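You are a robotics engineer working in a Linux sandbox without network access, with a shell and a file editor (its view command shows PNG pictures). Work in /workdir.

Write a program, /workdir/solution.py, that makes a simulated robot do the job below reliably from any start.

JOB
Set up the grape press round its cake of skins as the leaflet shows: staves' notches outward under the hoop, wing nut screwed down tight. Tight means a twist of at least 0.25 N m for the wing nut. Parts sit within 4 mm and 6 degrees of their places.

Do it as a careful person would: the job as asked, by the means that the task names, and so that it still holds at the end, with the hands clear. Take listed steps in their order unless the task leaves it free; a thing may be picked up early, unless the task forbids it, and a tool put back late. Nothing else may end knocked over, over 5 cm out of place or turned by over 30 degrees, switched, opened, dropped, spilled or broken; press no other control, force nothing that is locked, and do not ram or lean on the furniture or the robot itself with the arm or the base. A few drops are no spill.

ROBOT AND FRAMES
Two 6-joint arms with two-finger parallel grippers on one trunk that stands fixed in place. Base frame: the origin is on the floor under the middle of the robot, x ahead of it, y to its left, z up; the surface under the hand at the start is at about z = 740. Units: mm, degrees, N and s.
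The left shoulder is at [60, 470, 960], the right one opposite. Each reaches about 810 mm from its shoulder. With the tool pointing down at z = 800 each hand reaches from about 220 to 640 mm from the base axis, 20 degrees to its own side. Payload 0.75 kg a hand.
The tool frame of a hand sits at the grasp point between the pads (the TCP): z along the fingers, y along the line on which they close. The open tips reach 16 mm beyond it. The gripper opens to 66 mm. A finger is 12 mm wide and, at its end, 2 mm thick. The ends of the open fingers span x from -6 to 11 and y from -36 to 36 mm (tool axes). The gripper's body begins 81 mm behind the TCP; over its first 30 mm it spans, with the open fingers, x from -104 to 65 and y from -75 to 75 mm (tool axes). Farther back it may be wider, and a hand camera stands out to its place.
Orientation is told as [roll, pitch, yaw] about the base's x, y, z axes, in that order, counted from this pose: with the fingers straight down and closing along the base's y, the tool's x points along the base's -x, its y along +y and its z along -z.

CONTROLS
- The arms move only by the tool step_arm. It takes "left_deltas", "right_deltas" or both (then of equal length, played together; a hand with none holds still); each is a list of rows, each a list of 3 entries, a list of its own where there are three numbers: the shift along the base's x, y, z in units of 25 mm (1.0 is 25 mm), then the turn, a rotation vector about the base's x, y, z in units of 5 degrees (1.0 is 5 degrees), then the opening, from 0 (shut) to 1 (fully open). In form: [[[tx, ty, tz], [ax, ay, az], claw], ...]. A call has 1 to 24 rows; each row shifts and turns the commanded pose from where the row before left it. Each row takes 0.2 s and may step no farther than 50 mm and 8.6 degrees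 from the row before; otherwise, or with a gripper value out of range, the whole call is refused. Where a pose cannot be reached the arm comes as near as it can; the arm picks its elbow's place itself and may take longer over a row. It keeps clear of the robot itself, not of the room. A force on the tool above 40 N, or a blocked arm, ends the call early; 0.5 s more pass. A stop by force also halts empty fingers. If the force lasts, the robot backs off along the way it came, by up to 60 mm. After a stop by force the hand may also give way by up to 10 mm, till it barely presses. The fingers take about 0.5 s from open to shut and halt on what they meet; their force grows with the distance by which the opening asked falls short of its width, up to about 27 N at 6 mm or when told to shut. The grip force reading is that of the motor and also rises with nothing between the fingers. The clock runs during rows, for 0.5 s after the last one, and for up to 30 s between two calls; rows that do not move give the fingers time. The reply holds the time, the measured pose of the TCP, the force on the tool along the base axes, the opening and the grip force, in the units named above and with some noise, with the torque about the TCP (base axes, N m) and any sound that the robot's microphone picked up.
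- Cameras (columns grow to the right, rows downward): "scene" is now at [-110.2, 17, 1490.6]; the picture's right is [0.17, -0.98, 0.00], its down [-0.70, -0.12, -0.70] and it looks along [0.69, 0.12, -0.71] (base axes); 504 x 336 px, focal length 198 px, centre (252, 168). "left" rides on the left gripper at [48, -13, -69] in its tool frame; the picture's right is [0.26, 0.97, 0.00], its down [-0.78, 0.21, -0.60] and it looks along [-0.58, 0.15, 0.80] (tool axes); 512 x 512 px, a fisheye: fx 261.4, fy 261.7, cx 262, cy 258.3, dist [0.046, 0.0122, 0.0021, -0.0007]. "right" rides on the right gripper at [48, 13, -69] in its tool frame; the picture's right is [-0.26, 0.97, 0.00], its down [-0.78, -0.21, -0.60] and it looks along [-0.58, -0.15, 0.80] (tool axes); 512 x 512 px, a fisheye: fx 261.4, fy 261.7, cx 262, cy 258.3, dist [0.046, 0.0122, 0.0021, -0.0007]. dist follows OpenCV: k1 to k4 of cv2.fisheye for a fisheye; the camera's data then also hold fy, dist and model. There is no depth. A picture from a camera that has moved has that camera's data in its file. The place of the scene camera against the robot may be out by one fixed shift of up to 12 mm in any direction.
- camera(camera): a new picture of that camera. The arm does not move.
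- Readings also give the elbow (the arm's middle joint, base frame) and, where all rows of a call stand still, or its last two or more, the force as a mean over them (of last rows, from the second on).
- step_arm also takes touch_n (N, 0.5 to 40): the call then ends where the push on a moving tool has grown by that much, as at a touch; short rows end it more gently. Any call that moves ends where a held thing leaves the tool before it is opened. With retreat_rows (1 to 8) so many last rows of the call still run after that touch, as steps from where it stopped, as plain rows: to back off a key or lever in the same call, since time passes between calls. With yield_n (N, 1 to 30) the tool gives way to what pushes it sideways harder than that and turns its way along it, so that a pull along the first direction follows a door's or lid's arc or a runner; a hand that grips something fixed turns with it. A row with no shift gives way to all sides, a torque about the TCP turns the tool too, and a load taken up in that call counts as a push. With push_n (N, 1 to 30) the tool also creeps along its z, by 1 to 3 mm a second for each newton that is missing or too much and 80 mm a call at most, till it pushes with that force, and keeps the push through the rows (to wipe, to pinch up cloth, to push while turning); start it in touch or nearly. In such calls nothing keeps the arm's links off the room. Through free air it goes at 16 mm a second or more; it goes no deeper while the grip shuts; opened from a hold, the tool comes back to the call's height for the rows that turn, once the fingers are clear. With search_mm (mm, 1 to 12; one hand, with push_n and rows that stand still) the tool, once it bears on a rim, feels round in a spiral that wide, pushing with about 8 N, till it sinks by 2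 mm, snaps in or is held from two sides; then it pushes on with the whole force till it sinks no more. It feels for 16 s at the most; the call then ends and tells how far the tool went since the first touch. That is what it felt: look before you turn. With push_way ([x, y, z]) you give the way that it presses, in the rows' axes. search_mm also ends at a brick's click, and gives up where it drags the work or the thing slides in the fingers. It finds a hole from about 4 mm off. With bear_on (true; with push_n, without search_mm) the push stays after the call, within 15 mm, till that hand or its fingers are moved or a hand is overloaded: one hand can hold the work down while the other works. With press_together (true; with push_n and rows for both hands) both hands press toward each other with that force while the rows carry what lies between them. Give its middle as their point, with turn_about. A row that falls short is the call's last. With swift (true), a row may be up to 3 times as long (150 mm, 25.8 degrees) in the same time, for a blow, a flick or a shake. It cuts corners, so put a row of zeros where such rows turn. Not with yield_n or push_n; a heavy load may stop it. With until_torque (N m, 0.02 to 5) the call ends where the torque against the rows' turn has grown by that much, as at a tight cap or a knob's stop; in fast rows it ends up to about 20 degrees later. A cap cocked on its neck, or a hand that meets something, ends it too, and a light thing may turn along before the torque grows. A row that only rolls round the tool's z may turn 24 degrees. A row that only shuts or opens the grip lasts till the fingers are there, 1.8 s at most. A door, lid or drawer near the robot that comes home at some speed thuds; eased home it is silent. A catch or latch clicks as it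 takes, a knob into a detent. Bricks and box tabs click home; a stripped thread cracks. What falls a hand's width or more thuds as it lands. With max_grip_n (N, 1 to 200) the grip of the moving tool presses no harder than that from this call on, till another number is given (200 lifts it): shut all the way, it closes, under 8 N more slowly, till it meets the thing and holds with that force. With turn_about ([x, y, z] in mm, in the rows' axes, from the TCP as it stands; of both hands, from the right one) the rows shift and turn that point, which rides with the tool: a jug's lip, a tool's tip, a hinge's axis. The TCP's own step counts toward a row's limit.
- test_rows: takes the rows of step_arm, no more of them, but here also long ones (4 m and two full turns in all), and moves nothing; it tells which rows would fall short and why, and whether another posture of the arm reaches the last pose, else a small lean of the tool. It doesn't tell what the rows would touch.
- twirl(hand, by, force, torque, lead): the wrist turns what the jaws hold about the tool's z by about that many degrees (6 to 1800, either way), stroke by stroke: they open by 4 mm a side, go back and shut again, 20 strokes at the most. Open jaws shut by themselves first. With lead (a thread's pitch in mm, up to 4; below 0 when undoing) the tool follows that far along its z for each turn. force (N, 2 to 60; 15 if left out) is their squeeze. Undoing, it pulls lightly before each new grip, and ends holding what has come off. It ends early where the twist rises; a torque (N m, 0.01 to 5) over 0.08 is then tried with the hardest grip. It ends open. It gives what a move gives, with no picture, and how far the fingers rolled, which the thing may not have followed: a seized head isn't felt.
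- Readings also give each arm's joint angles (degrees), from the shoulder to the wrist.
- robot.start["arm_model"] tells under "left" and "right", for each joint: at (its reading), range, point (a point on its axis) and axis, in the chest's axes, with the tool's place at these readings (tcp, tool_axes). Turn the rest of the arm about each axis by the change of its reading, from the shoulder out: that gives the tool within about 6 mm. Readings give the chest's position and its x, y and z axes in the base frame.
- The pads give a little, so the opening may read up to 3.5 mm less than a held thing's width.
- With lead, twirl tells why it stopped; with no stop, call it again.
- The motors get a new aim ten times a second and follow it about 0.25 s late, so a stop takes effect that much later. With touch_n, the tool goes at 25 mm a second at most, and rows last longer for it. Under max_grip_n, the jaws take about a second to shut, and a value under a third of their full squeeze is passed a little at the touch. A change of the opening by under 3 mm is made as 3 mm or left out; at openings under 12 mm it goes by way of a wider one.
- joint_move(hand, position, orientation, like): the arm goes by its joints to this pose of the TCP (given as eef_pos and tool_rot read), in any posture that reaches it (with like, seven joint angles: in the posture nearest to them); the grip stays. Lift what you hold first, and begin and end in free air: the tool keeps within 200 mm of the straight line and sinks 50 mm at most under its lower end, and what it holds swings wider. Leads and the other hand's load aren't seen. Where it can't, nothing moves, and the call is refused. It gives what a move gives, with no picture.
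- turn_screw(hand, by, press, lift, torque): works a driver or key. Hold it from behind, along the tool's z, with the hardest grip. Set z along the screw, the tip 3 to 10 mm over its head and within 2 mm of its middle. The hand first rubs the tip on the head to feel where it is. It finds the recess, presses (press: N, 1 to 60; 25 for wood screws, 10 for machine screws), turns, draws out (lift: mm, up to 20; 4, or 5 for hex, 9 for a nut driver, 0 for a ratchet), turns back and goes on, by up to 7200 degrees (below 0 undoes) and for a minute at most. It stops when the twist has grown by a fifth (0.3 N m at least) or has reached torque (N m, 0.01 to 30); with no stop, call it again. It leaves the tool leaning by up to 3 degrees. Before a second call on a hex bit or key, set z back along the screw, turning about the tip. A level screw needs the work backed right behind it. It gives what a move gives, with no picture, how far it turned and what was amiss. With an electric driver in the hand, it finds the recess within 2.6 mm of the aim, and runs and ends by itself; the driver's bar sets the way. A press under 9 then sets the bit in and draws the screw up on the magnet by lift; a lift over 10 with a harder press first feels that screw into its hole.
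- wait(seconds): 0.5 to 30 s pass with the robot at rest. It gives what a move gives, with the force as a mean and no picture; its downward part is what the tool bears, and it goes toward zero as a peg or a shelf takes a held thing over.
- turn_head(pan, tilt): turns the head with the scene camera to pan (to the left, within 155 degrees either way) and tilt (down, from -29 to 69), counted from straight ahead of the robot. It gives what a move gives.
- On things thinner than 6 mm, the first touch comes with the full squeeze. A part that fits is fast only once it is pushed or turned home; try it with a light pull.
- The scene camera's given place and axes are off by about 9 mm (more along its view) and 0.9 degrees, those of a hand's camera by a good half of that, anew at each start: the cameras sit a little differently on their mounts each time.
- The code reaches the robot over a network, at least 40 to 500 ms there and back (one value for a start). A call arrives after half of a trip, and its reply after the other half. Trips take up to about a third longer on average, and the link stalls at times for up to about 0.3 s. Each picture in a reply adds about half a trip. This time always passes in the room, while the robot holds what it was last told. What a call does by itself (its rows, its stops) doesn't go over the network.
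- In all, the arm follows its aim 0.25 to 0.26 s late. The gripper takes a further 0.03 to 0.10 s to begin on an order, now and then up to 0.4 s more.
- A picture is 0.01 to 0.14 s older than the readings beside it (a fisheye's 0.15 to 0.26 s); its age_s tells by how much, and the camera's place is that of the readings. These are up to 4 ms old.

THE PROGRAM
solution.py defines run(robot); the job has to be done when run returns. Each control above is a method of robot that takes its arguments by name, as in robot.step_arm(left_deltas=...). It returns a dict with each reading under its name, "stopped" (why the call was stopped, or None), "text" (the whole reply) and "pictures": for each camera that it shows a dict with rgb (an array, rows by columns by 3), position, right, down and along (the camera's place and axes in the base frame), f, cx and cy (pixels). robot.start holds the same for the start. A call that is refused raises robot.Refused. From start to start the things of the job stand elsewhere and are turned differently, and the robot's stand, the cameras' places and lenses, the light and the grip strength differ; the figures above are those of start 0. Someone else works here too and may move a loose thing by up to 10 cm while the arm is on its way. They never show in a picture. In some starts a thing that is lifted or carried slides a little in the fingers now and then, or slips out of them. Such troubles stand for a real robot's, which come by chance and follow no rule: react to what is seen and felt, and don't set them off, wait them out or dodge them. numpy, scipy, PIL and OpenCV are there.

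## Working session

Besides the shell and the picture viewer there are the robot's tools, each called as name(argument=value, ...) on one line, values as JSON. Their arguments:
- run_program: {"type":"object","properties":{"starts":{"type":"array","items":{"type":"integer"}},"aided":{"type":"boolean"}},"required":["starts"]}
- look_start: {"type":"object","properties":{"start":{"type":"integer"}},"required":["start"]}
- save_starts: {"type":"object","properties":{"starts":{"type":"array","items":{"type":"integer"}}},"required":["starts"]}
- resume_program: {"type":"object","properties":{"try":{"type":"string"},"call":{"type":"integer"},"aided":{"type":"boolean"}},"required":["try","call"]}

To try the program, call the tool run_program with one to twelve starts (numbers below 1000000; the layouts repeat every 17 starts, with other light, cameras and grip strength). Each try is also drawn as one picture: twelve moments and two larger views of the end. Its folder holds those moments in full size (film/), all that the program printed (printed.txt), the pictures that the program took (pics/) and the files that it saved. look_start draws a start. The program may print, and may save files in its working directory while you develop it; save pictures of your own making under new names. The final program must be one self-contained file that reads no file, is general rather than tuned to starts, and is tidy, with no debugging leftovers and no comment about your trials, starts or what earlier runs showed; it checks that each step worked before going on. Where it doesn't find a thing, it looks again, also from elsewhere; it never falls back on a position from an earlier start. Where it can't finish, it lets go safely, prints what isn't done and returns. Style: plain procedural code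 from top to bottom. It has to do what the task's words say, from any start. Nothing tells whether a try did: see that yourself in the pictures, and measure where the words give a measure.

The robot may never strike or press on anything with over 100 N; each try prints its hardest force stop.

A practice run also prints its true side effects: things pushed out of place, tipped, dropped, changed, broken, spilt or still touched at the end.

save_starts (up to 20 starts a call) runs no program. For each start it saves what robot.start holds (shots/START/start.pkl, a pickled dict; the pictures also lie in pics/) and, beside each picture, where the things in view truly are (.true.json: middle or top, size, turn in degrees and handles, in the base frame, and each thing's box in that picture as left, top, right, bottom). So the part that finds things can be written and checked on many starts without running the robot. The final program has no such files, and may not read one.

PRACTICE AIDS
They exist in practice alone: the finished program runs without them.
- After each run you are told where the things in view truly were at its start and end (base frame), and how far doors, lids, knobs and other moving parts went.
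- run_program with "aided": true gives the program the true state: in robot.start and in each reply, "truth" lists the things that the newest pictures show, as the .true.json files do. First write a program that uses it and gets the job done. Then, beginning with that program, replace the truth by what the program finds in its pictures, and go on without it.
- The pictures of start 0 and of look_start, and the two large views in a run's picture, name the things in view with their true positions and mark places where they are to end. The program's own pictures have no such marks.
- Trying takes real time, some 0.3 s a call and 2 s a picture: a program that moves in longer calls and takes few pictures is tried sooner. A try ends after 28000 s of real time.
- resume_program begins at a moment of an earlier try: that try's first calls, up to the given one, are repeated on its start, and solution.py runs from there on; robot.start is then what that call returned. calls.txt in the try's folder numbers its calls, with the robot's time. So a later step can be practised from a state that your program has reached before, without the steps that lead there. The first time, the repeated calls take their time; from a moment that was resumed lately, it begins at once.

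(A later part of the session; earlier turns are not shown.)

View /workdir/runs/002_start1/pics/000_scene.png

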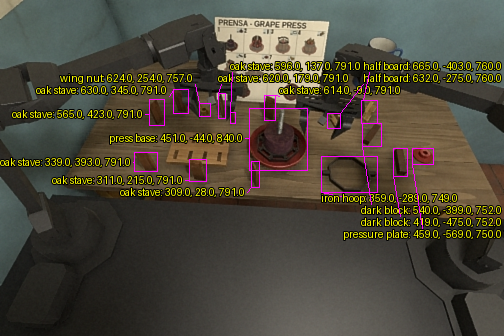

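```bash
cd /workdir; cat > solution.py <<'E'
import numpy as np, os, time, pickle
from scipy.spatial.transform import Rotation as Rot
R0=np.diag([-1.,1,-1])
def rot(rpy): return Rot.from_euler('xyz',rpy,degrees=True).as_matrix()@R0
def run(robot):
    print(os.getcwd(), os.listdir('.'), os.path.exists('/workdir/dev'), os.cpu_count())
    print([a for a in dir(robot) if not a.startswith('_')])
    st=robot.start
    print(st.keys()); print(st.get('truth'))
    cmd={h:[np.array(st[h+'_eef_pos']),rot(st[h+'_tool_rot'])] for h in('left','right')}
    def go(h,p,rpy,g=1.0,**k):
        p=np.array(p,float);R=rot(rpy)
        d=p-cmd[h][0]; w=Rot.from_matrix(R@cmd[h][1].T).as_rotvec(degrees=True)
        n=int(max(1,np.ceil(np.linalg.norm(d)/30),np.ceil(np.linalg.norm(w)/8)))
        rows=[[list(d/n/25),list(w/n/5),g]]*n
        r=robot.step_arm(**{h+'_deltas':rows},**k)
        cmd[h]=[p,R]
        print('GO',h,p,rpy); print(r['text']); print(list(r.keys()), list(r['pictures'].keys()))
        return r
    go('right',[350,-300,1050],[0,0,0])
    go('left',[500,80,1050],[0,-30,0])
    r=robot.camera(camera='left'); print(r['text'])
    go('left',[600,80,1000],[0,-45,0])
    r=robot.camera(camera='left')
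    go('left',[650,80,950],[0,-50,0])
    r=robot.camera(camera='left')
    go('left',[650,-30,950],[0,-50,0])
    r=robot.camera(camera='left')
    go('left',[620,0,900],[0,-45,0])
    r=robot.camera(camera='left')
    go('left',[620,0,1020],[0,-45,0])
    go('left',[350,300,1050],[0,0,0])
    r=robot.camera(camera='scene')
E
```

```text
(no output)
```

run_program(starts=[15], aided=true)

```text
start 15: the program ran to its end; ended at 14 s after 14 calls; force stops 0; side effects: none; picture: runs/003_start15/film.png
truly, at the start (base frame, mm): press base middle [421.0, -38.0, 840.0], turned -90.0 degrees; oak stave middle [330.0, 113.0, 791.0], turned 177.0 degrees; oak stave middle [434.0, 331.0, 791.0], turned 5.0 degrees; oak stave middle [276.0, -41.0, 791.0], turned -157.0 degrees; oak stave middle [438.0, 132.0, 791.0], turned 15.0 degrees; oak stave middle [415.0, 442.0, 791.0], turned -171.0 degrees; oak stave middle [281.0, 65.0, 791.0], turned -89.0 degrees; oak stave middle [273.0, 418.0, 791.0], turned 101.0 degrees; oak stave middle [562.0, 223.0, 791.0], turned 125.0 degrees; iron hoop middle [284.0, -264.0, 749.0], turned -102.0 degrees; half board middle [445.0, -201.0, 760.0], turned -100.0 degrees; dark block middle [514.0, -444.0, 752.0], turned 83.0 degrees; half board middle [450.0, -302.0, 760.0], turned -93.0 degrees; dark block middle [432.0, -430.0, 752.0], turned -54.0 degrees; pressure plate middle [305.0, -503.0, 750.0], turned -166.0 degrees; wing nut middle [543.0, 313.0, 757.0], turned -152.0 degrees
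truly, at the end (base frame, mm): press base middle [421.0, -38.0, 840.0], turned -90.0 degrees; oak stave middle [330.0, 113.0, 791.0], turned 177.0 degrees; oak stave middle [434.0, 331.0, 791.0], turned 5.0 degrees; oak stave middle [276.0, -41.0, 791.0], turned -157.0 degrees; oak stave middle [438.0, 132.0, 791.0], turned 15.0 degrees; oak stave middle [415.0, 442.0, 791.0], turned -171.0 degrees; oak stave middle [281.0, 65.0, 791.0], turned -89.0 degrees; oak stave middle [273.0, 418.0, 791.0], turned 101.0 degrees; oak stave middle [562.0, 223.0, 791.0], turned 125.0 degrees; iron hoop middle [284.0, -264.0, 749.0], turned -102.0 degrees; half board middle [445.0, -201.0, 760.0], turned -100.0 degrees; dark block middle [514.0, -444.0, 752.0], turned 83.0 degrees; half board middle [450.0, -302.0, 760.0], turned -93.0 degrees; dark block middle [432.0, -430.0, 752.0], turned -54.0 degrees; pressure plate middle [305.0, -503.0, 750.0], turned -166.0 degrees; wing nut middle [543.0, 313.0, 757.0], turned -152.0 degrees
f_pos: [617.3, 91.7, 1013.3]
left_tool_rot: [0.1, -44.4, -0.8]
left_contact_force: [-6.6, 7.2, -1.8]
left_ft_torque: [-0.04, -0.06, -0.02]
left_grip_width: 66.0
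left_gripper_force: 0.1
left_joint angles: [42.0, 48.9, 0.0, 32.7, -30.5, 65.5, 45.8]
left_elbow: [256.9, 292.0, 1112.1]
right_eef_pos: [351.2, -299.7, 1048.8]
right_tool_rot: [-0.2, 0.3, 0.0]
right_contact_force: [2.3, 1.1, 1.4]
right_ft_torque: [-0.02, 0.09, 0.02]
right_grip_width: 66.0
right_gripper_force: 0.0
right_joint angles: [30.3, -3.9, 0.0, 96.7, 0.1, 87.6, 30.3]
right_elbow: [94.1, -450.0, 1263.0]
left joints allow a turn about the tool's z of: [220.0, -130.0]
chest position: [-0.1, -0.2, 959.9]
chest axes: [[1.0, 0.0, 0.0], [0.0, 1.0, 0.0], [0.0, 0.0, 1.0]]
head pan, tilt: [4.6, 54.3]
['stopped', 'text', 'time', 'left_eef_pos', 'left_tool_rot', 'left_contact_force', 'left_ft_torque', 'left_grip_width', 'left_gripper_force', 'left_joint angles', 'left_elbow', 'right_eef_pos', 'right_tool_rot', 'right_contact_force', 'right_ft_torque', 'right_grip_width', 'right_gripper_force', 'right_joint angles', 'right_elbow', "left joints allow a turn about the tool's z of", 'chest position', 'chest axes', 'head pan, tilt', 'truth', 'pictures'] []
GO left [ 350.  300. 1050.] [0, 0, 0]
time: 13.5
left_eef_pos: [351.9, 391.0, 1050.8]
left_tool_rot: [-0.6, 0.1, 0.2]
left_contact_force: [4.2, -1.5, 0.6]
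left_ft_torque: [-0.05, -0.12, -0.02]
left_grip_width: 66.0
left_gripper_force: 0.0
left_joint angles: [14.8, -10.7, 0.0, 103.6, 0.6, 87.1, 14.9]
left_elbow: [62.9, 469.0, 1266.0]
right_eef_pos: [351.1, -299.9, 1048.9]
right_tool_rot: [-0.1, 0.3, -0.1]
right_contact_force: [2.0, 1.7, -0.3]
right_ft_torque: [0.0, 0.07, -0.04]
right_grip_width: 66.0
right_gripper_force: 0.1
right_joint angles: [30.3, -3.9, 0.0, 96.8, 0.1, 87.5, 30.3]
right_elbow: [94.1, -450.0, 1263.0]
left joints allow a turn about the tool's z of: [190.0, -160.0]
chest position: [-0.1, -0.2, 959.9]
chest axes: [[1.0, 0.0, 0.0], [0.0, 1.0, 0.0], [0.0, 0.0, 1.0]]
head pan, tilt: [4.6, 54.3]
['stopped', 'text', 'time', 'left_eef_pos', 'left_tool_rot', 'left_contact_force', 'left_ft_torque', 'left_grip_width', 'left_gripper_force', 'left_joint angles', 'left_elbow', 'right_eef_pos', 'right_tool_rot', 'right_contact_force', 'right_ft_torque', 'right_grip_width', 'right_gripper_force', 'right_joint angles', 'right_elbow', "left joints allow a turn about the tool's z of", 'chest position', 'chest axes', 'head pan, tilt', 'truth', 'pictures'] []
```

```bash
cd /workdir; ls -R runs/003_start15; cat runs/003_start15/calls.txt; head -c 6000 runs/003_start15/printed.txt; grep -E "GO|left_eef|left_tool|time" runs/003_start15/printed.txt | cut -c1-200
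```

```text
runs/003_start15:
calls.txt
film
film.png
pics
printed.txt
solution.py

runs/003_start15/film:
00_0s.png
01_0s.png
02_5s.png
03_5s.png
04_5s.png
05_10s.png
06_10s.png
07_14s.png
08_14s.png
09_14s.png
10_14s.png
11_14s.png

runs/003_start15/pics:
000_left.json
000_left.png
000_right.json
000_right.png
000_scene.json
000_scene.png
003_left.json
003_left.png
005_left.json
005_left.png
008_left.json
008_left.png
010_left.json
010_left.png
012_left.json
012_left.png
016_scene.json
016_scene.png
1 1.2 s step_arm
2 3.5 s step_arm
3 3.6 s camera
4 5.0 s step_arm
5 5.0 s camera
6 6.5 s step_arm
7 6.6 s camera
8 7.5 s step_arm
9 7.5 s camera
10 8.7 s step_arm
11 8.8 s camera
12 10.2 s step_arm
13 13.5 s step_arm
14 13.6 s camera
/workdir/runs/003_start15 ['.link', 'solution.py', 'printed.txt', 'pics'] True 2
['Refused', 'start']
dict_keys(['stopped', 'text', 'time', 'left_eef_pos', 'left_tool_rot', 'left_contact_force', 'left_ft_torque', 'left_grip_width', 'left_gripper_force', 'left_joint angles', 'left_elbow', 'right_eef_pos', 'right_tool_rot', 'right_contact_force', 'right_ft_torque', 'right_grip_width', 'right_gripper_force', 'right_joint angles', 'right_elbow', 'chest position', 'chest axes', 'head pan, tilt', 'truth', 'pictures', 'arm_model'])
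[{'name': 'press base', 'centre': [421.0, -38.0, 840.0], 'size': [204.0, 204.0, 201.0], 'yaw': -90.0, 'tilt': 0, 'foot_top_z': [740.0, 941.0]}, {'name': 'oak stave', 'centre': [330.0, 113.0, 791.0], 'size': [12.0, 38.0, 102.0], 'yaw': 177.0, 'tilt': 0, 'foot_top_z': [740.0, 842.0]}, {'name': 'oak stave', 'centre': [434.0, 331.0, 791.0], 'size': [12.0, 38.0, 102.0], 'yaw': 5.0, 'tilt': 0, 'foot_top_z': [740.0, 842.0]}, {'name': 'oak stave', 'centre': [276.0, -41.0, 791.0], 'size': [12.0, 38.0, 102.0], 'yaw': -157.0, 'tilt': 0, 'foot_top_z': [740.0, 842.0]}, {'name': 'oak stave', 'centre': [438.0, 132.0, 791.0], 'size': [12.0, 38.0, 102.0], 'yaw': 15.0, 'tilt': 0, 'foot_top_z': [740.0, 842.0]}, {'name': 'oak stave', 'centre': [415.0, 442.0, 791.0], 'size': [12.0, 38.0, 102.0], 'yaw': -171.0, 'tilt': 0, 'foot_top_z': [740.0, 842.0]}, {'name': 'oak stave', 'centre': [281.0, 65.0, 791.0], 'size': [12.0, 38.0, 102.0], 'yaw': -89.0, 'tilt': 0, 'foot_top_z': [740.0, 842.0]}, {'name': 'oak stave', 'centre': [273.0, 418.0, 791.0], 'size': [12.0, 38.0, 102.0], 'yaw': 101.0, 'tilt': 0, 'foot_top_z': [740.0, 842.0]}, {'name': 'oak stave', 'centre': [562.0, 223.0, 791.0], 'size': [12.0, 38.0, 102.0], 'yaw': 125.0, 'tilt': 0, 'foot_top_z': [740.0, 842.0]}, {'name': 'iron hoop', 'centre': [284.0, -264.0, 749.0], 'size': [181.0, 134.0, 18.0], 'yaw': -102.0, 'tilt': 0, 'foot_top_z': [740.0, 758.0]}, {'name': 'half board', 'centre': [445.0, -201.0, 760.0], 'size': [52.0, 105.0, 41.0], 'yaw': -100.0, 'tilt': 0, 'foot_top_z': [740.0, 781.0]}, {'name': 'dark block', 'centre': [514.0, -444.0, 752.0], 'size': [100.0, 24.0, 24.0], 'yaw': 83.0, 'tilt': 0, 'foot_top_z': [740.0, 764.0]}, {'name': 'half board', 'centre': [450.0, -302.0, 760.0], 'size': [52.0, 105.0, 41.0], 'yaw': -93.0, 'tilt': 0, 'foot_top_z':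 [740.0, 781.0]}, {'name': 'dark block', 'centre': [432.0, -430.0, 752.0], 'size': [100.0, 24.0, 24.0], 'yaw': -54.0, 'tilt': 0, 'foot_top_z': [740.0, 764.0]}, {'name': 'pressure plate', 'centre': [305.0, -503.0, 750.0], 'size': [68.0, 68.0, 20.0], 'yaw': -166.0, 'tilt': 0, 'foot_top_z': [740.0, 760.0]}, {'name': 'wing nut', 'centre': [543.0, 313.0, 757.0], 'size': [60.0, 32.0, 34.0], 'yaw': -152.0, 'tilt': 0, 'foot_top_z': [740.0, 774.0]}]
GO right [ 350. -300. 1050.] [0, 0, 0]
time: 1.2
left_eef_pos: [267.5, 109.9, 1081.4]
left_tool_rot: [0.8, 0.5, -0.3]
left_contact_force: [0.8, -0.4, 0.1]
left_ft_torque: [0.04, 0.01, 0.02]
left_grip_width: 66.0
left_gripper_force: 0.0
left_joint angles: [60.1, 12.2, 0.0, 70.1, 0.0, 98.6, 59.7]
left_elbow: [120.9, 364.9, 1240.8]
right_eef_pos: [352.0, -298.7, 1049.1]
right_tool_rot: [-0.1, 0.5, -0.1]
right_contact_force: [4.1, 1.9, 1.1]
right_ft_torque: [-0.06, 0.05, -0.02]
right_grip_width: 66.0
right_gripper_force: 0.1
right_joint angles: [30.3, -3.6, 0.0, 96.4, 0.2, 87.8, 30.3]
right_elbow: [95.0, -450.0, 1263.1]
right joints allow a turn about the tool's z of: [140.0, -200.0]
chest position: [-0.1, -0.2, 959.9]
chest axes: [[1.0, 0.0, 0.0], [0.0, 1.0, 0.0], [0.0, 0.0, 1.0]]
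head pan, tilt: [4.6, 54.3]
['stopped', 'text', 'time', 'left_eef_pos', 'left_tool_rot', 'left_contact_force', 'left_ft_torque', 'left_grip_width', 'left_gripper_force', 'left_joint angles', 'left_elbow', 'right_eef_pos', 'right_tool_rot', 'right_contact_force', 'right_ft_torque', 'right_grip_width', 'right_gripper_force', 'right_joint angles', 'right_elbow', "right joints allow a turn about the tool's z of", 'chest position', 'chest axes', 'head pan, tilt', 'truth', 'pictures'] []
GO left [ 500.   80. 1050.] [0, -30, 0]
time: 3.5
left_eef_pos: [496.0, 81.2, 1044.8]
left_tool_rot: [-0.1, -29.1, -0.3]
left_contact_force: [-4.7, 5.6, -2.5]
left_ft_torque: [0.05, 0.12, 0.04]
left_grip_width: 66.0
left_gripper_force: 0.1
left_joint angles: [48.9, 34.5, 0.0, 46.8, -21.7, 79.3, 48.9]
left_elbow: [204.0, 304.9, 1174.0]
right_eef_pos: [351.6, -299.2, 1048.8]
right_tool_rot: [-0.2, 0.4, 0.0]
right_contact_force: [3.7, 1.9, 1.3]
right_ft_torque: [-0.01, 0.09, -0.02]
right_grip_width: 66.0
right_gripper_force: 0.1
right_joint angles: [30.3, -3.8, 0.0, 96.6, 0.1, 87.6, 30.3]
right_elbow: [94.1, -450.0, 1263.0]
left joints allow a turn about the tool's z of: [220.0, -120.0]
chest position: [-0.1, -0.2, 959.9]
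chest axes: [[1.0, 0.0, 0.0], [0.0, 1.0, 0.0], [0.0, 0.0, 1.0]]
head pan, tilt: [4.6, 54.3]
['stopped', 'text', 'time', 'left_eef_pos', 'left_tool_rot', 'left_contact_force', 'left_ft_torque', 'left_grip_width', 'left_gripper_force', 'left_joint angles', 'left_elbow', 'right_eef_pos', 'right_tool_rot', 'right_contact_force', 'right_ft_torque', 'right_grip_width', 'right_gripper_force', 'right_joint angles', 'right_elbow', "left joints allow a turn about the tool's z of", 'chest position', 'chest axes', 'head pan, tilt', 'truth', 'pictures'] []
taken
GO left [ 600.   80. 1000.] [0, -45, 0]
time: 5.0
left_eef_pos: [596.4, 84.9, 993.9]
left_tool_rot: [0.4, -43.8, -1.0]
left_contact_force: [-6.2, 6.8, -2.2]
left_ft_torque: [0.01, 0.12, 0.03]
left_grip_width: 66.0
left_gripper_force: 0.1
left_joint angles: [44.0, 44.7, 0.0, 44.1, -33.1, 61.0, 51.6]
left_elbow: [242.0, 294.1, 1130.8]
right_eef_pos: [351.5, -299.4, 1048.8]
right_tool_rot: [-0.2, 0.4, 0.0]
right_contact_force: [3.2, 2.8, 1.6]
right_ft_torque: [0.03, 0.08, -0.02]
right_grip_width: 66.0
right_gripper_force: 0.1
right_joint angles: [30.3, -3.8, 0.0, 96.6, 0.1, 87.6, 30.3]
right_elbow: [94.1, -450.0, 1263.0]
left joints allow a turndict_keys(['stopped', 'text', 'time', 'left_eef_pos', 'left_tool_rot', 'left_contact_force', 'left_ft_torque', 'left_grip_width', 'left_gripper_force', 'left_joint angles', 'left_elbow', 'right_eef_po
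GO right [ 350. -300. 1050.] [0, 0, 0]
time: 1.2
left_eef_pos: [267.5, 109.9, 1081.4]
left_tool_rot: [0.8, 0.5, -0.3]
['stopped', 'text', 'time', 'left_eef_pos', 'left_tool_rot', 'left_contact_force', 'left_ft_torque', 'left_grip_width', 'left_gripper_force', 'left_joint angles', 'left_elbow', 'right_eef_pos', 'right
GO left [ 500.   80. 1050.] [0, -30, 0]
time: 3.5
left_eef_pos: [496.0, 81.2, 1044.8]
left_tool_rot: [-0.1, -29.1, -0.3]
['stopped', 'text', 'time', 'left_eef_pos', 'left_tool_rot', 'left_contact_force', 'left_ft_torque', 'left_grip_width', 'left_gripper_force', 'left_joint angles', 'left_elbow', 'right_eef_pos', 'right
GO left [ 600.   80. 1000.] [0, -45, 0]
time: 5.0
left_eef_pos: [596.4, 84.9, 993.9]
left_tool_rot: [0.4, -43.8, -1.0]
['stopped', 'text', 'time', 'left_eef_pos', 'left_tool_rot', 'left_contact_force', 'left_ft_torque', 'left_grip_width', 'left_gripper_force', 'left_joint angles', 'left_elbow', 'right_eef_pos', 'right
GO left [650.  80. 950.] [0, -50, 0]
time: 6.5
left_eef_pos: [648.5, 83.9, 944.5]
left_tool_rot: [0.3, -49.3, -0.9]
['stopped', 'text', 'time', 'left_eef_pos', 'left_tool_rot', 'left_contact_force', 'left_ft_torque', 'left_grip_width', 'left_gripper_force', 'left_joint angles', 'left_elbow', 'right_eef_pos', 'right
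GO left [650. -30. 950.] [0, -50, 0]
time: 7.5
left_eef_pos: [647.0, 62.9, 950.1]
left_tool_rot: [0.2, -49.5, -1.4]
['stopped', 'text', 'time', 'left_eef_pos', 'left_tool_rot', 'left_contact_force', 'left_ft_torque', 'left_grip_width', 'left_gripper_force', 'left_joint angles', 'left_elbow', 'left hand out of reach
GO left [620.   0. 900.] [0, -45, 0]
time: 8.7
left_eef_pos: [616.2, 94.4, 875.2]
left_tool_rot: [1.6, -43.2, -1.5]
['stopped', 'text', 'time', 'left_eef_pos', 'left_tool_rot', 'left_contact_force', 'left_ft_torque', 'left_grip_width', 'left_gripper_force', 'left_joint angles', 'left_elbow', 'right_eef_pos', 'right
GO left [ 620.    0. 1020.] [0, -45, 0]
time: 10.2
left_eef_pos: [617.3, 91.7, 1013.3]
left_tool_rot: [0.1, -44.4, -0.8]
['stopped', 'text', 'time', 'left_eef_pos', 'left_tool_rot', 'left_contact_force', 'left_ft_torque', 'left_grip_width', 'left_gripper_force', 'left_joint angles', 'left_elbow', 'right_eef_pos', 'right
GO left [ 350.  300. 1050.] [0, 0, 0]
time: 13.5
left_eef_pos: [351.9, 391.0, 1050.8]
left_tool_rot: [-0.6, 0.1, 0.2]
['stopped', 'text', 'time', 'left_eef_pos', 'left_tool_rot', 'left_contact_force', 'left_ft_torque', 'left_grip_width', 'left_gripper_force', 'left_joint angles', 'left_elbow', 'right_eef_pos', 'right
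```

View /workdir/runs/003_start15/film.png

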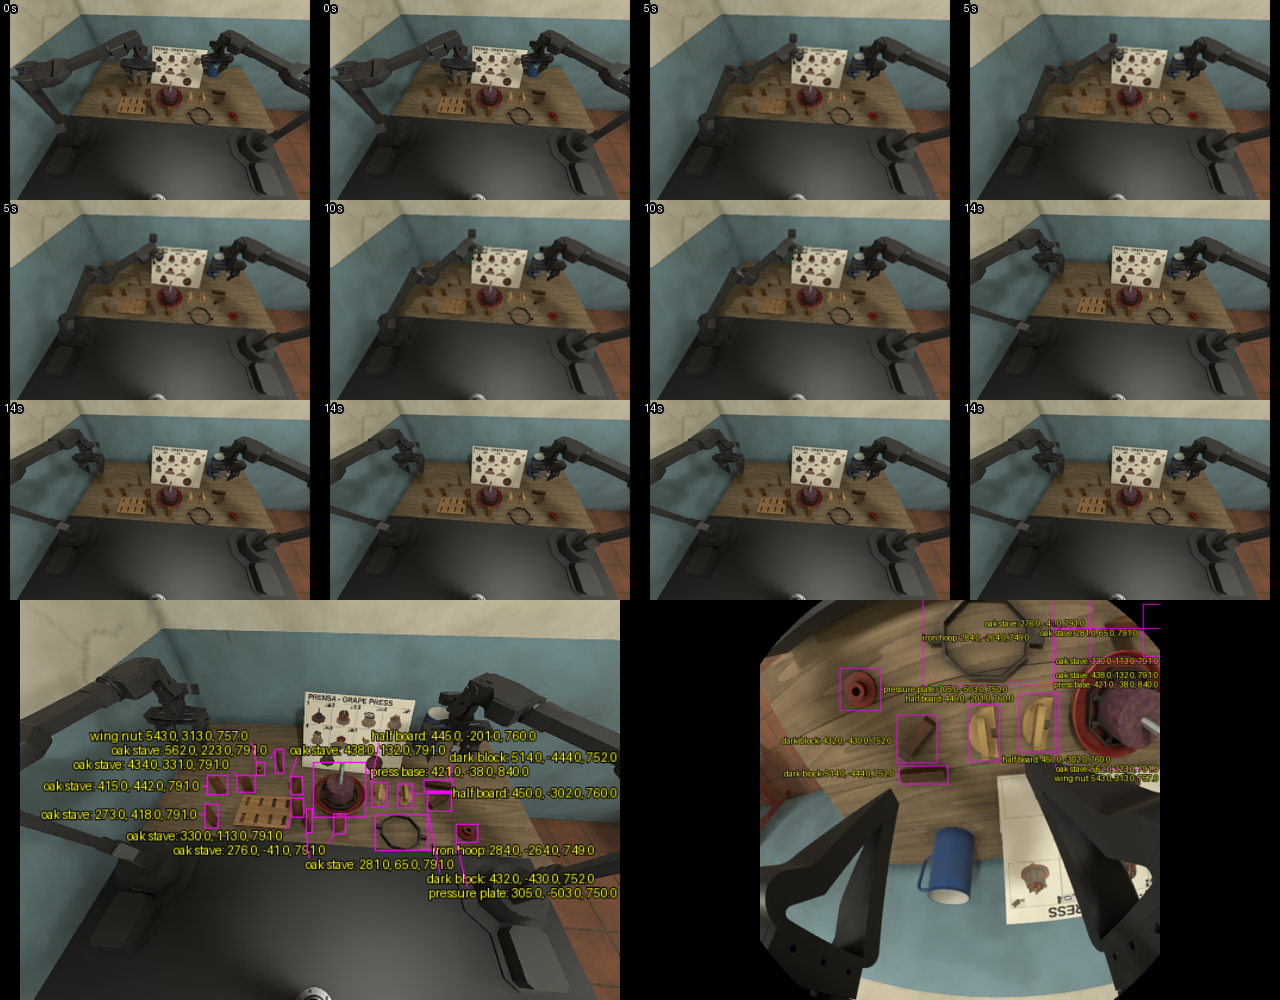

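```bash
cd /workdir; python3 -c "
import cv2,numpy as np
ims=[cv2.imread(f'runs/003_start15/pics/{n}_left.png')[::-1,::-1] for n in ['005','008','010','012']]
for i,im in enumerate(ims): cv2.imwrite(f'tmp/l{i}.png',cv2.resize(im,None,fx=2.6,fy=2.6,interpolation=cv2.INTER_CUBIC))
"; grep -A3 "out of reach" runs/003_start15/printed.txt | cut -c1-400 | head -20; ls -la runs/003_start15
```

```text
left hand out of reach, approached as far as the arm can: row 1 (row 1: the arm is stretched; short by 10.0 mm and 0.0 degrees)
right_eef_pos: [351.3, -299.6, 1048.8]
right_tool_rot: [-0.2, 0.4, 0.0]
right_contact_force: [2.4, 1.8, 1.3]
--
['stopped', 'text', 'time', 'left_eef_pos', 'left_tool_rot', 'left_contact_force', 'left_ft_torque', 'left_grip_width', 'left_gripper_force', 'left_joint angles', 'left_elbow', 'left hand out of reach, approached as far as the arm can', 'right_eef_pos', 'right_tool_rot', 'right_contact_force', 'right_ft_torque', 'right_grip_width', 'right_gripper_force', 'right_joint angles', 'right_elbow', "left 
GO left [620.   0. 900.] [0, -45, 0]
time: 8.7
left_eef_pos: [616.2, 94.4, 875.2]
total 976
drwxr-xr-x 4 agent agent   4096 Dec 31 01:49 .
drwxr-xr-x 4 agent agent   4096 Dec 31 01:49 ..
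-rw-r--r-- 1 agent agent    234 Jan  1  1970 calls.txt
drwxr-xr-x 2 agent agent   4096 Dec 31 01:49 film
-rw-r--r-- 1 agent agent 957838 Jan  1  1970 film.png
drwxr-xr-x 2 agent agent   4096 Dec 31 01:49 pics
-rw-r--r-- 1 agent agent  13199 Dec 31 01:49 printed.txt
-rw-r--r-- 1 agent agent   1498 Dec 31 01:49 solution.py
```

View /workdir/tmp/l1.png

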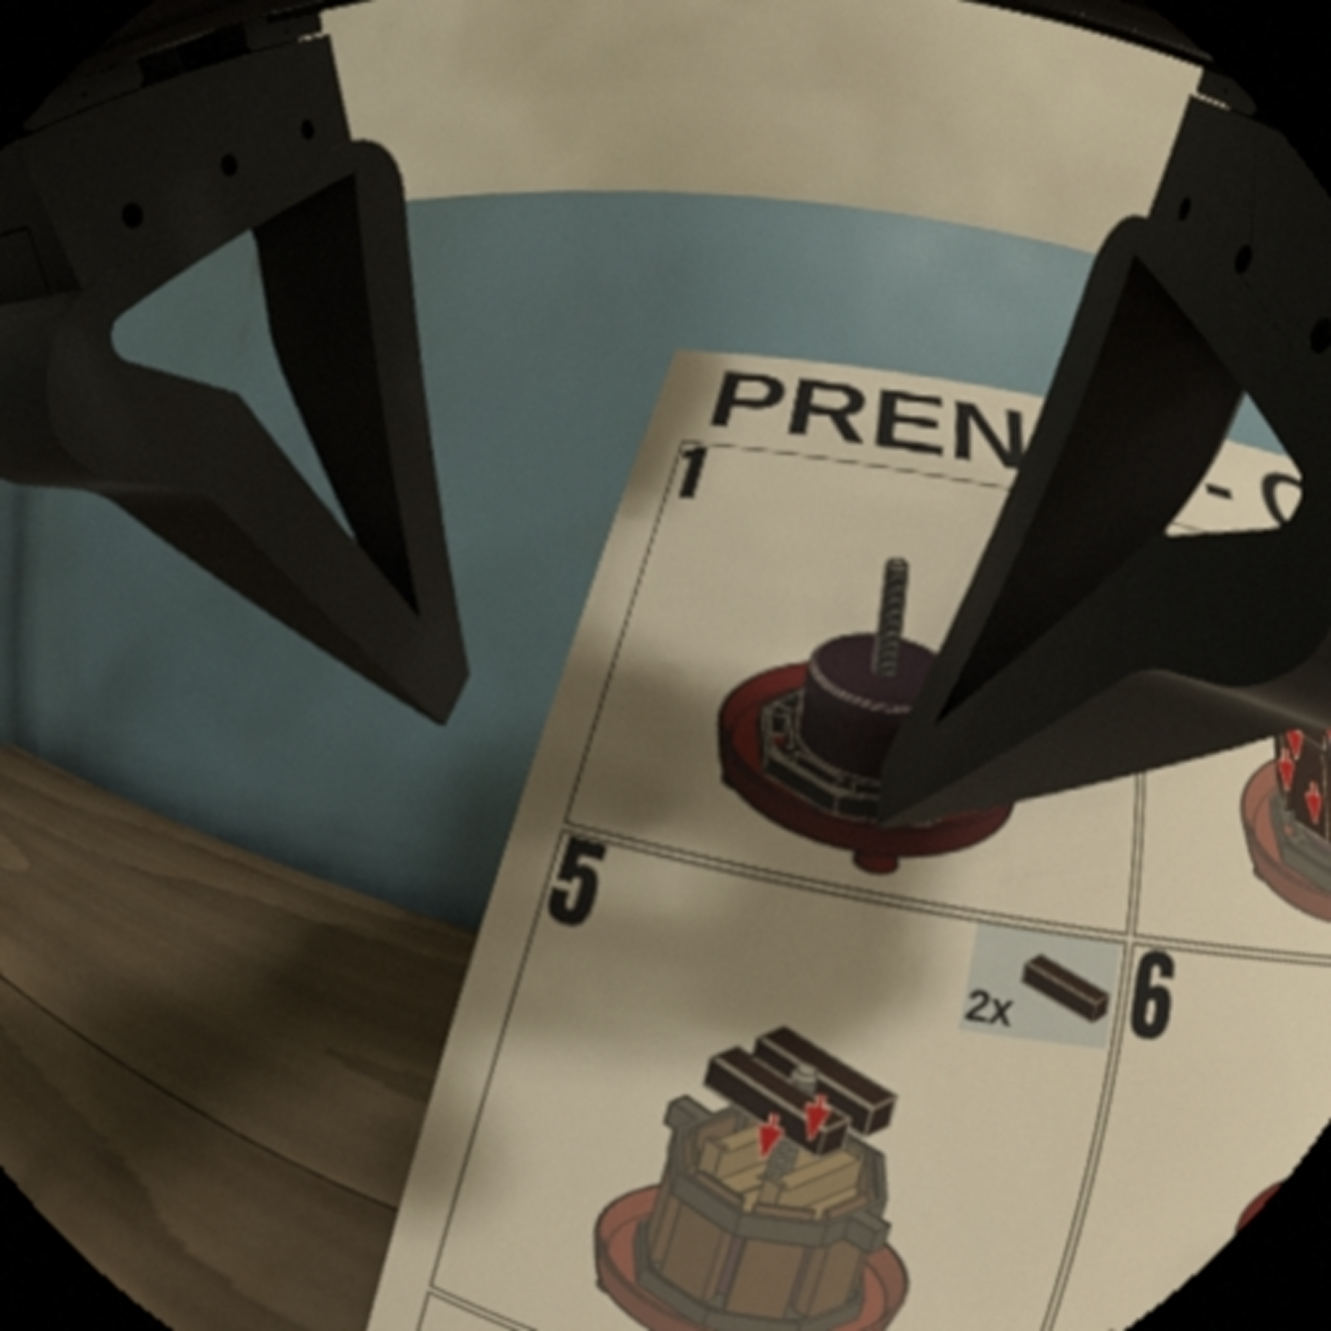

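View /workdir/tmp/l3.png

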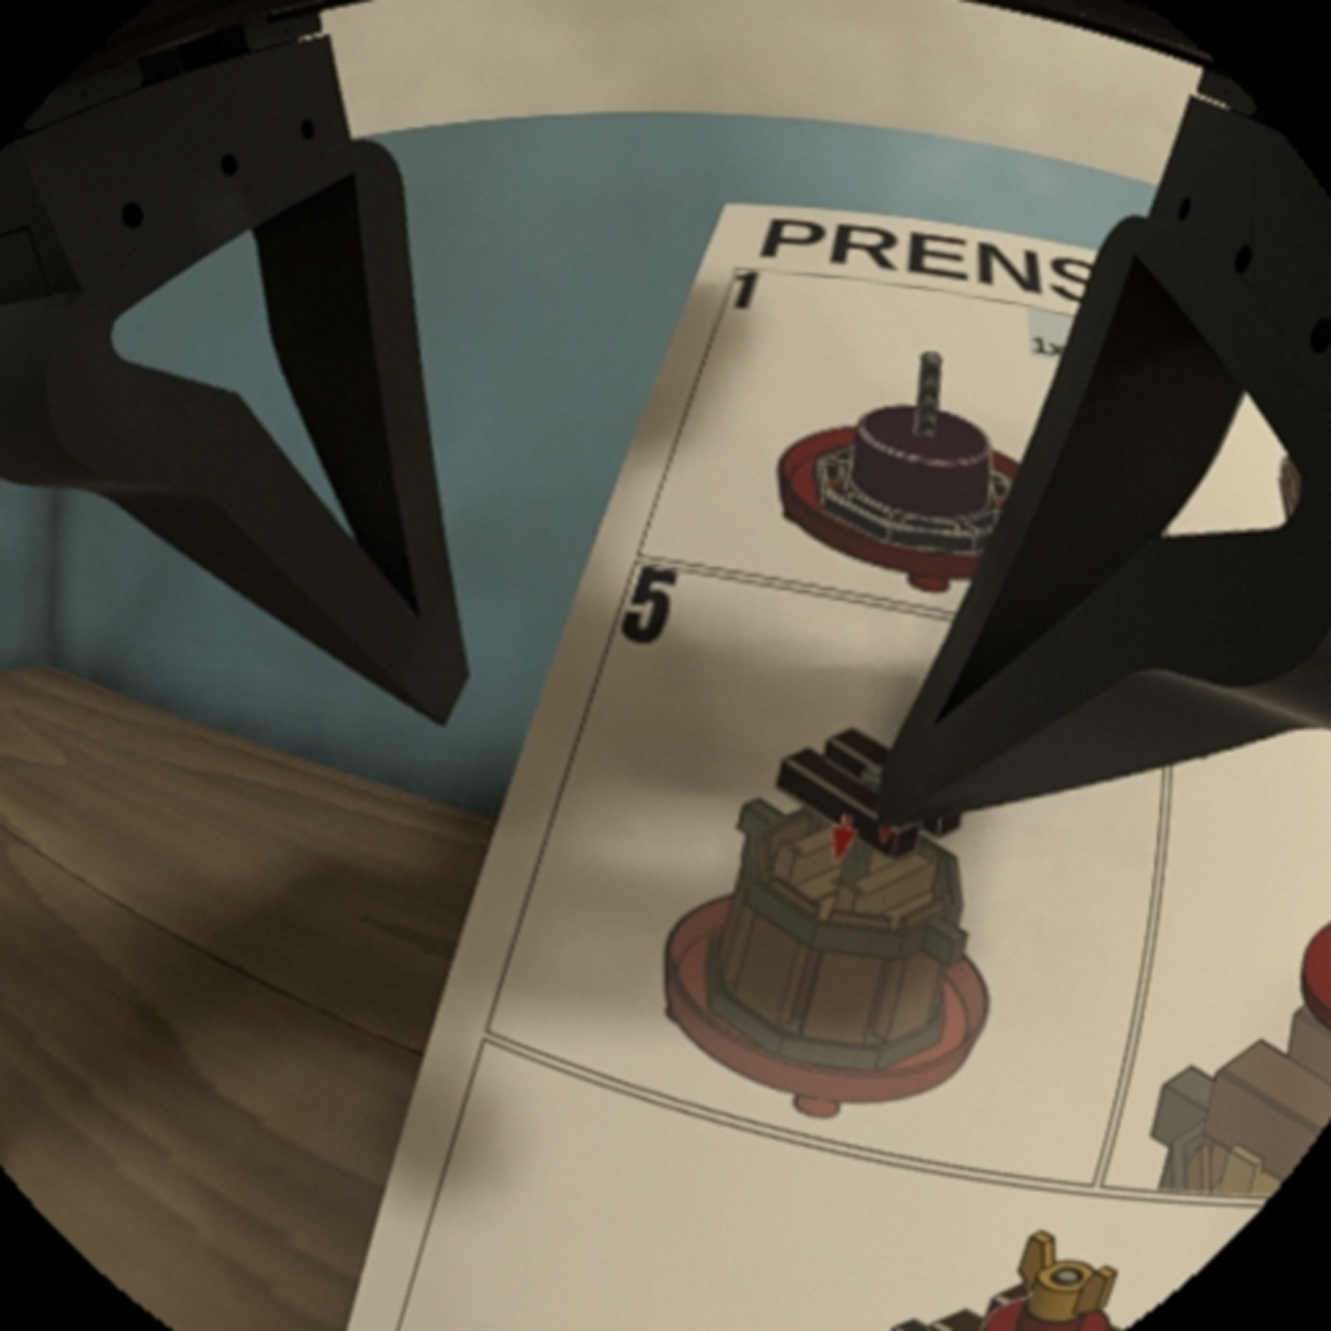

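```bash
cd /workdir; cat > dev/k0.py <<'E'
import pickle,numpy as np,json
from scipy.spatial.transform import Rotation as Rot
np.set_printoptions(precision=2,suppress=True,linewidth=170)
for s in range(17):
    d=pickle.load(open(f'shots/{s}/start.pkl','rb'))
    T=json.load(open(f'shots/{s}/pics/000_scene.true.json'))['things']
    pb=np.array(T[0]['centre'])
    out=[]
    for h in('left','right'):
        m=d['arm_model'][h]
        P=np.array(m['point']);A=np.array(m['axis']);q=np.array(m['at']);t=np.array(m['tcp']);R=np.array(m['tool_axes']).T
        for i in range(6,-1,-1):
            if i==2: continue
            Q=Rot.from_rotvec(-np.radians(q[i])*A[i]/np.linalg.norm(A[i])).as_matrix()
            t=P[i]+Q@(t-P[i]);R=Q@R
            for j in range(i+1,7): P[j]=P[i]+Q@(P[j]-P[i]);A[j]=Q@A[j]
        if s in(0,5): print(h,'\n',np.hstack([P,A]),t,'\n',R)
        out.append((P[1],np.linalg.norm((P[1]-pb)[:2]).round()))
    pc=d['pictures']
    print(s,d['chest position'],out,pc['scene']['position'],pc['scene']['f'],pc['left']['f'],pc['left']['cx'],pc['left']['cy'],pc['left']['dist'],pc['right']['f'],pc['right']['cx'])
E
python3 dev/k0.py
```

```text
left 
 [[ 60.   470.   -48.     0.     0.    -1.  ]
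 [ 60.   470.     0.    -0.     1.     0.  ]
 [ 60.   470.     0.     0.     0.     0.  ]
 [119.57 469.99 300.02  -0.     1.    -0.  ]
 [119.66 469.98 499.99  -0.    -0.    -1.  ]
 [119.66 470.04 599.99  -0.     1.    -0.  ]
 [119.7  470.02 704.7   -0.     0.    -1.  ]] [119.57 469.99 799.71] 
 [[ 1.  0. -0.]
 [-0.  1. -0.]
 [ 0. -0.  1.]]
right 
 [[  60.   -470.    -48.1     0.      0.      1.  ]
 [  60.   -470.      0.      0.      1.      0.  ]
 [  60.   -470.      0.      0.      0.      0.  ]
 [ 119.59 -470.02  300.05    0.      1.      0.  ]
 [ 119.66 -470.    499.93    0.     -0.      1.  ]
 [ 119.62 -469.98  599.99   -0.      1.     -0.  ]
 [ 119.64 -469.99  704.71    0.      0.      1.  ]] [ 119.51 -470.04  799.72] 
 [[ 1. -0. -0.]
 [ 0.  1.  0.]
 [ 0.  0.  1.]]
0 [-0.2, 0.1, 960.2] [(array([ 60., 470.,   0.]), np.float64(589.0)), (array([  60., -470.,    0.]), np.float64(594.0))] [-110.2   17.  1490.6] 198.0 261.4 262.0 258.3 [ 0.05  0.01  0.   -0.  ] 261.4 262.0
1 [0.2, 0.0, 959.9] [(array([ 60., 470.,   0.]), np.float64(646.0)), (array([  60., -470.,    0.]), np.float64(578.0))] [-122.2    4.2 1473.8] 251.4 261.4 262.0 258.3 [ 0.05  0.01  0.   -0.  ] 261.4 262.0
2 [0.1, 0.1, 959.9] [(array([ 60., 470.,   0.]), np.float64(568.0)), (array([  60., -470.,    0.]), np.float64(555.0))] [-110.6   -3.8 1488. ] 206.8 261.4 262.0 258.3 [ 0.05  0.01  0.   -0.  ] 261.4 262.0
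3 [0.1, -0.0, 960.1] [(array([ 60., 470.,   0.]), np.float64(647.0)), (array([  60., -470.,   -0.]), np.float64(606.0))] [-110.2  -17.8 1490.9] 189.4 261.4 262.0 258.3 [ 0.05  0.01  0.   -0.  ] 261.4 262.0
4 [0.0, 0.2, 960.0] [(array([ 60., 470.,   0.]), np.float64(673.0)), (array([  60., -470.,   -0.]), np.float64(616.0))] [-102.7   -3.3 1501.1] 203.6 261.4 262.0 258.3 [ 0.05  0.01  0.   -0.  ] 261.4 262.0
left 
 [[ 60.   470.   -48.     0.     0.    -1.  ]
 [ 60.   470.     0.    -0.     1.     0.  ]
 [ 60.   470.     0.     0.     0.     0.  ]
 [119.59 470.01 299.99  -0.     1.    -0.  ]
 [119.55 469.96 499.94   0.     0.    -1.  ]
 [119.47 470.   599.99  -0.     1.    -0.  ]
 [119.55 470.02 704.81   0.    -0.    -1.  ]] [119.42 469.97 799.82] 
 [[ 1.  0. -0.]
 [-0.  1.  0.]
 [ 0.  0.  1.]]
right 
 [[  60.   -470.    -48.1     0.      0.      1.  ]
 [  60.   -470.      0.     -0.      1.      0.  ]
 [  60.   -470.      0.      0.      0.      0.  ]
 [ 119.53 -470.01  300.01   -0.      1.      0.  ]
 [ 119.49 -470.03  500.     -0.      0.      1.  ]
 [ 119.46 -469.97  600.     -0.      1.     -0.  ]
 [ 119.45 -470.04  704.81   -0.     -0.      1.  ]] [ 119.36 -470.03  799.73] 
 [[ 1. -0. -0.]
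 [ 0.  1. -0.]
 [ 0.  0.  1.]]
5 [0.0, 0.1, 959.9] [(array([ 60., 470.,   0.]), np.float64(621.0)), (array([  60., -470.,    0.]), np.float64(699.0))] [-125.8    9.4 1470.6] 198.4 261.4 262.0 258.3 [ 0.05  0.01  0.   -0.  ] 261.4 262.0
6 [-0.0, 0.1, 960.0] [(array([ 60., 470.,   0.]), np.float64(692.0)), (array([  60., -470.,   -0.]), np.float64(566.0))] [-116.2    1.3 1480.4] 205.8 261.4 262.0 258.3 [ 0.05  0.01  0.   -0.  ] 261.4 262.0
7 [-0.0, 0.1, 960.0] [(array([ 60., 470.,   0.]), np.float64(708.0)), (array([  60., -470.,    0.]), np.float64(583.0))] [-121.4  -12.3 1475.4] 213.8 261.4 262.0 258.3 [ 0.05  0.01  0.   -0.  ] 261.4 262.0
8 [0.1, 0.1, 960.0] [(array([ 60., 470.,  -0.]), np.float64(595.0)), (array([  60., -470.,    0.]), np.float64(583.0))] [-120.2    4.3 1475.9] 258.9 261.4 262.0 258.3 [ 0.05  0.01  0.   -0.  ] 261.4 262.0
9 [0.0, -0.1, 960.0] [(array([ 60., 470.,   0.]), np.float64(661.0)), (array([  60., -470.,    0.]), np.float64(675.0))] [-109.1    0.6 1489.9] 257.5 261.4 262.0 258.3 [ 0.05  0.01  0.   -0.  ] 261.4 262.0
10 [0.1, 0.2, 960.0] [(array([ 60., 470.,   0.]), np.float64(599.0)), (array([  60., -470.,    0.]), np.float64(667.0))] [-121.4    1.6 1474.6] 258.7 261.4 262.0 258.3 [ 0.05  0.01  0.   -0.  ] 261.4 262.0
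11 [-0.0, 0.1, 960.0] [(array([ 60., 470.,   0.]), np.float64(674.0)), (array([  60., -470.,   -0.]), np.float64(534.0))] [-109.8  -16.4 1491.1] 188.5 261.4 262.0 258.3 [ 0.05  0.01  0.   -0.  ] 261.4 262.0
12 [-0.0, 0.1, 960.0] [(array([ 60., 470.,   0.]), np.float64(635.0)), (array([  60., -470.,    0.]), np.float64(601.0))] [-108.6   -0.  1490.9] 238.9 261.4 262.0 258.3 [ 0.05  0.01  0.   -0.  ] 261.4 262.0
13 [0.0, -0.0, 960.0] [(array([ 60., 470.,   0.]), np.float64(710.0)), (array([  60., -470.,   -0.]), np.float64(551.0))] [-123.7  -13.2 1473.3] 235.7 261.4 262.0 258.3 [ 0.05  0.01  0.   -0.  ] 261.4 262.0
14 [0.1, 0.1, 960.0] [(array([ 60., 470.,   0.]), np.float64(680.0)), (array([  60., -470.,    0.]), np.float64(620.0))] [-120.9  -18.8 1477.4] 216.5 261.4 262.0 258.3 [ 0.05  0.01  0.   -0.  ] 261.4 262.0
15 [-0.1, -0.2, 959.9] [(array([ 60., 470.,   0.]), np.float64(623.0)), (array([  60., -470.,   -0.]), np.float64(563.0))] [-120.     7.  1476.3] 190.2 261.4 262.0 258.3 [ 0.05  0.01  0.   -0.  ] 261.4 262.0
16 [-0.1, 0.0, 959.8] [(array([ 60., 470.,   0.]), np.float64(514.0)), (array([  60., -470.,    0.]), np.float64(677.0))] [-112.9    6.4 1485.1] 249.6 261.4 262.0 258.3 [ 0.05  0.01  0.   -0.  ] 261.4 262.0
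```

```bash
cd /workdir; cat > dev/lib.py <<'E'
import numpy as np, pickle, os, cv2
from scipy.spatial.transform import Rotation as Rot
np.set_printoptions(precision=2,suppress=True,linewidth=170)
R0=np.diag([-1.,1,-1])
def rot(rpy): return Rot.from_euler('xyz',rpy,degrees=True).as_matrix()@R0
def rpy(R): return Rot.from_matrix(R@R0).as_euler('xyz',degrees=True)
def rv(v): return Rot.from_rotvec(np.asarray(v,float),degrees=True).as_matrix()
def Rz(a): return rv([0,0,a])
def Ry(a): return rv([0,a,0])
def Rx(a): return rv([a,0,0])
SH={'left':np.array([60,470,960.]),'right':np.array([60,-470,960.])}
SG={'left':-1,'right':1}
LIM=np.array([[-175,175],[-104,70],[2,178],[-175,175],[-105,126],[-175,175]])
def fk(h,q):
    q=np.asarray(q,float)
    if len(q)==7:q=q[[0,1,3,4,5,6]]
    s=SG[h]
    R=Rz(s*q[0])@Ry(q[1]); p=SH[h]+R@[59.6,0,300]
    R=R@Ry(q[2]); p=p+R@[0,0,300]
    R=R@Rz(s*q[3])@Ry(q[4])@Rz(s*q[5])
    return p+R@[0,0,199.7],R
L1=np.hypot(59.6,300);A1=np.degrees(np.arctan2(59.6,300))
def ik(h,p,R):
    s=SG[h]; w=np.asarray(p)-199.7*R[:,2]-SH[h]
    d=np.linalg.norm(w)
    if d>L1+300: return None
    az=np.degrees(np.arctan2(w[1],w[0]))
    e=np.degrees(np.arccos((d*d-L1*L1-9e4)/(600*L1)))
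    q1=np.degrees(np.arctan2(np.hypot(w[0],w[1]),w[2]))-np.degrees(np.arctan2(300*np.sin(np.radians(e)),L1+300*np.cos(np.radians(e))))-A1
    q2=e+A1
    M=(Rz(az)@Ry(q1+q2)).T@R
    a=np.degrees(np.arctan2(M[1,2],M[0,2]));b=np.degrees(np.arccos(M[2,2]));c=np.degrees(np.arctan2(M[2,1],-M[2,0]))
    return np.array([s*az,q1,q2,s*a,b,s*c])
class Dev:
    def __init__(s,robot):
        s.robot=robot; s.r=robot.start; s.log=[('start',{},robot.start)]
        s.cmd={h:[np.array(s.r[h+'_eef_pos']),rot(s.r[h+'_tool_rot'])] for h in SH}
        s.g={h:s.r[h+'_grip_width']/66 for h in SH}
    def call(s,name,**k):
        r=getattr(s.robot,name)(**k)
        s.log.append((name,k,r))
        if name!='camera' and name!='test_rows': s.r=r
        return r
    def show(s,h,tag=''):
        r=s.r
        extra=[f'{k}: {v}' for k,v in r.items() if not any(k.endswith(x) for x in('text','time','_eef_pos','_tool_rot','_contact_force','_ft_torque','_grip_width','_gripper_force','_joint angles','_elbow','chest position','chest axes','tilt','truth','pictures','z of','arm_model')) and v is not None]
        print(len(s.log)-1,tag,h,'t',r['time'],'p',r[h+'_eef_pos'],'e',np.array(r[h+'_eef_pos'])-s.cmd[h][0],'rot',r[h+'_tool_rot'],'F',r[h+'_contact_force'],'T',r[h+'_ft_torque'],'w',r[h+'_grip_width'],r[h+'_gripper_force'],'q',r[h+'_joint angles'],*extra)
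    def go(s,h,p=None,R=None,g=None,v=30,still=0,**k):
        p=s.cmd[h][0] if p is None else np.array(p,float)
        if R is None: R=s.cmd[h][1]
        R=np.array(R,float)
        if R.ndim==1:R=rot(R)
        if g is not None:s.g[h]=g
        q=ik(h,p,R)
        if q is None or (q<LIM[:,0]).any() or (q>LIM[:,1]).any(): print('UNREACHABLE',h,p,rpy(R),q); return None
        d=p-s.cmd[h][0]; w=Rot.from_matrix(R@s.cmd[h][1].T).as_rotvec(degrees=True)
        n=int(max(1,np.ceil(np.linalg.norm(d)/v),np.ceil(np.linalg.norm(w)/8)))
        rows=[[(d/n/25).tolist(),(w/n/5).tolist(),min(1.,float(s.g[h]))]]*n+[[[0,0,0],[0,0,0],min(1.,float(s.g[h]))]]*still
        for i in range(0,len(rows),24):
            r=s.call('step_arm',**{h+'_deltas':rows[i:i+24]},**k)
            if r['stopped']:break
        s.cmd[h]=[p,R]
        s.show(h)
        if r['stopped'] or any('out of reach' in k for k in r): s.sync(h)
        return r
    def sync(s,h): s.cmd[h]=[np.array(s.r[h+'_eef_pos']),rot(s.r[h+'_tool_rot'])]
    def pic(s,c):
        r=s.call('camera',camera=c); print(len(s.log)-1,'pic',c); return r
    def save(s): pickle.dump(s.log,open('log.pkl','wb'))
CAMP={'left':np.array([48,-13,-69.]),'right':np.array([48,13,-69.])}
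CAMR={'left':np.array([[0.26,0.97,0],[-0.78,0.21,-0.6],[-0.58,0.15,0.8]]).T,'right':np.array([[-0.26,0.97,0],[-0.78,-0.21,-0.6],[-0.58,-0.15,0.8]]).T}
def aim(h,target,dist,R,ray=(-0.25,0,1)):
    "TCP so that the target lies at dist along the tool-frame ray from the camera"
    R=rot(R) if np.ndim(R)==1 else R
    ray=np.array(ray)/np.linalg.norm(ray)
    return np.array(target)-R@(CAMP[h]+dist*ray),R
def proj(pic,X):
    Rc=np.array([pic['right'],pic['down'],pic['along']])
    Y=(np.atleast_2d(X)-pic['position'])@Rc.T
    if 'dist' not in pic: return np.c_[pic['cx']+pic['f']*Y[:,0]/Y[:,2],pic['cy']+pic['f']*Y[:,1]/Y[:,2]]
    r=np.hypot(Y[:,0],Y[:,1]);t=np.arctan2(r,Y[:,2]);k=pic['dist']
    td=t*(1+k[0]*t**2+k[1]*t**4+k[2]*t**6+k[3]*t**8)/np.maximum(r,1e-9)
    return np.c_[pic['cx']+pic['f']*td*Y[:,0],pic['cy']+pic['fy']*td*Y[:,1]]
def rays(pic,uv):
    uv=np.atleast_2d(uv).astype(float)
    x=(uv[:,0]-pic['cx'])/pic['f'];y=(uv[:,1]-pic['cy'])/pic.get('fy',pic['f'])
    Rc=np.array([pic['right'],pic['down'],pic['along']])
    if 'dist' not in pic:
        d=np.c_[x,y,np.ones(len(x))]; d/=np.linalg.norm(d,axis=1)[:,None]; return d@Rc
    td=np.hypot(x,y);t=td.copy();k=pic['dist']
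    for _ in range(12): t=td/(1+k[0]*t**2+k[1]*t**4+k[2]*t**6+k[3]*t**8)
    s=np.sin(t)/np.maximum(td,1e-9)
    return np.c_[x*s,y*s,np.cos(t)]@Rc
def pinhole(pic,target,half,n=600,up=(0,0,1),gamma=0.7):
    "a pinhole view of the picture toward target; half = half field in mm at the target"
    a=np.array(target,float)-pic['position'];D=np.linalg.norm(a);a/=D
    r=np.cross(a,up);r/=np.linalg.norm(r);d=np.cross(a,r)
    u=np.linspace(-half,half,n)
    X=np.array(target)+u[None,:,None]*r+u[:,None,None]*d
    m=proj(pic,X.reshape(-1,3)).reshape(n,n,2).astype('f4')
    im=cv2.remap(np.ascontiguousarray(pic['rgb'][:,:,::-1]),m[...,0],m[...,1],cv2.INTER_CUBIC)
    return (255*(im/255.)**gamma).astype('u1')
E
cat > solution.py <<'E'
import sys; sys.path.insert(0,'/workdir/dev')
from lib import *
def run(robot):
    D=Dev(robot)
    T=robot.start['truth']
    D.go('left',[350,300,1050],[0,0,0])
    for p in ([560,-150,1060],[620,-200,1020],[620,-120,1020],[600,-60,1020]):
        D.go('right',p,[0,-45,10],still=2); D.pic('right')
    for p in ([600,-120,990],[620,-170,930],[620,-190,880]):
        D.go('right',p,[0,-45,15],still=2); D.pic('right')
    D.go('right',[600,-190,1020])
    D.go('right',[350,-300,1050],[0,0,0])
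    D.go('left',[550,80,1050],[0,-45,-15],still=2); D.pic('left')
    D.go('left',[620,50,1010],[0,-45,-25],still=2); D.pic('left')
    D.go('left',[620,50,900],[0,-45,-25],still=2); D.pic('left')
    D.go('left',[620,50,1010],[0,-45,-25])
    D.go('left',[350,300,1050],[0,0,0])
    D.save()
E
```

```text
(no output)
```

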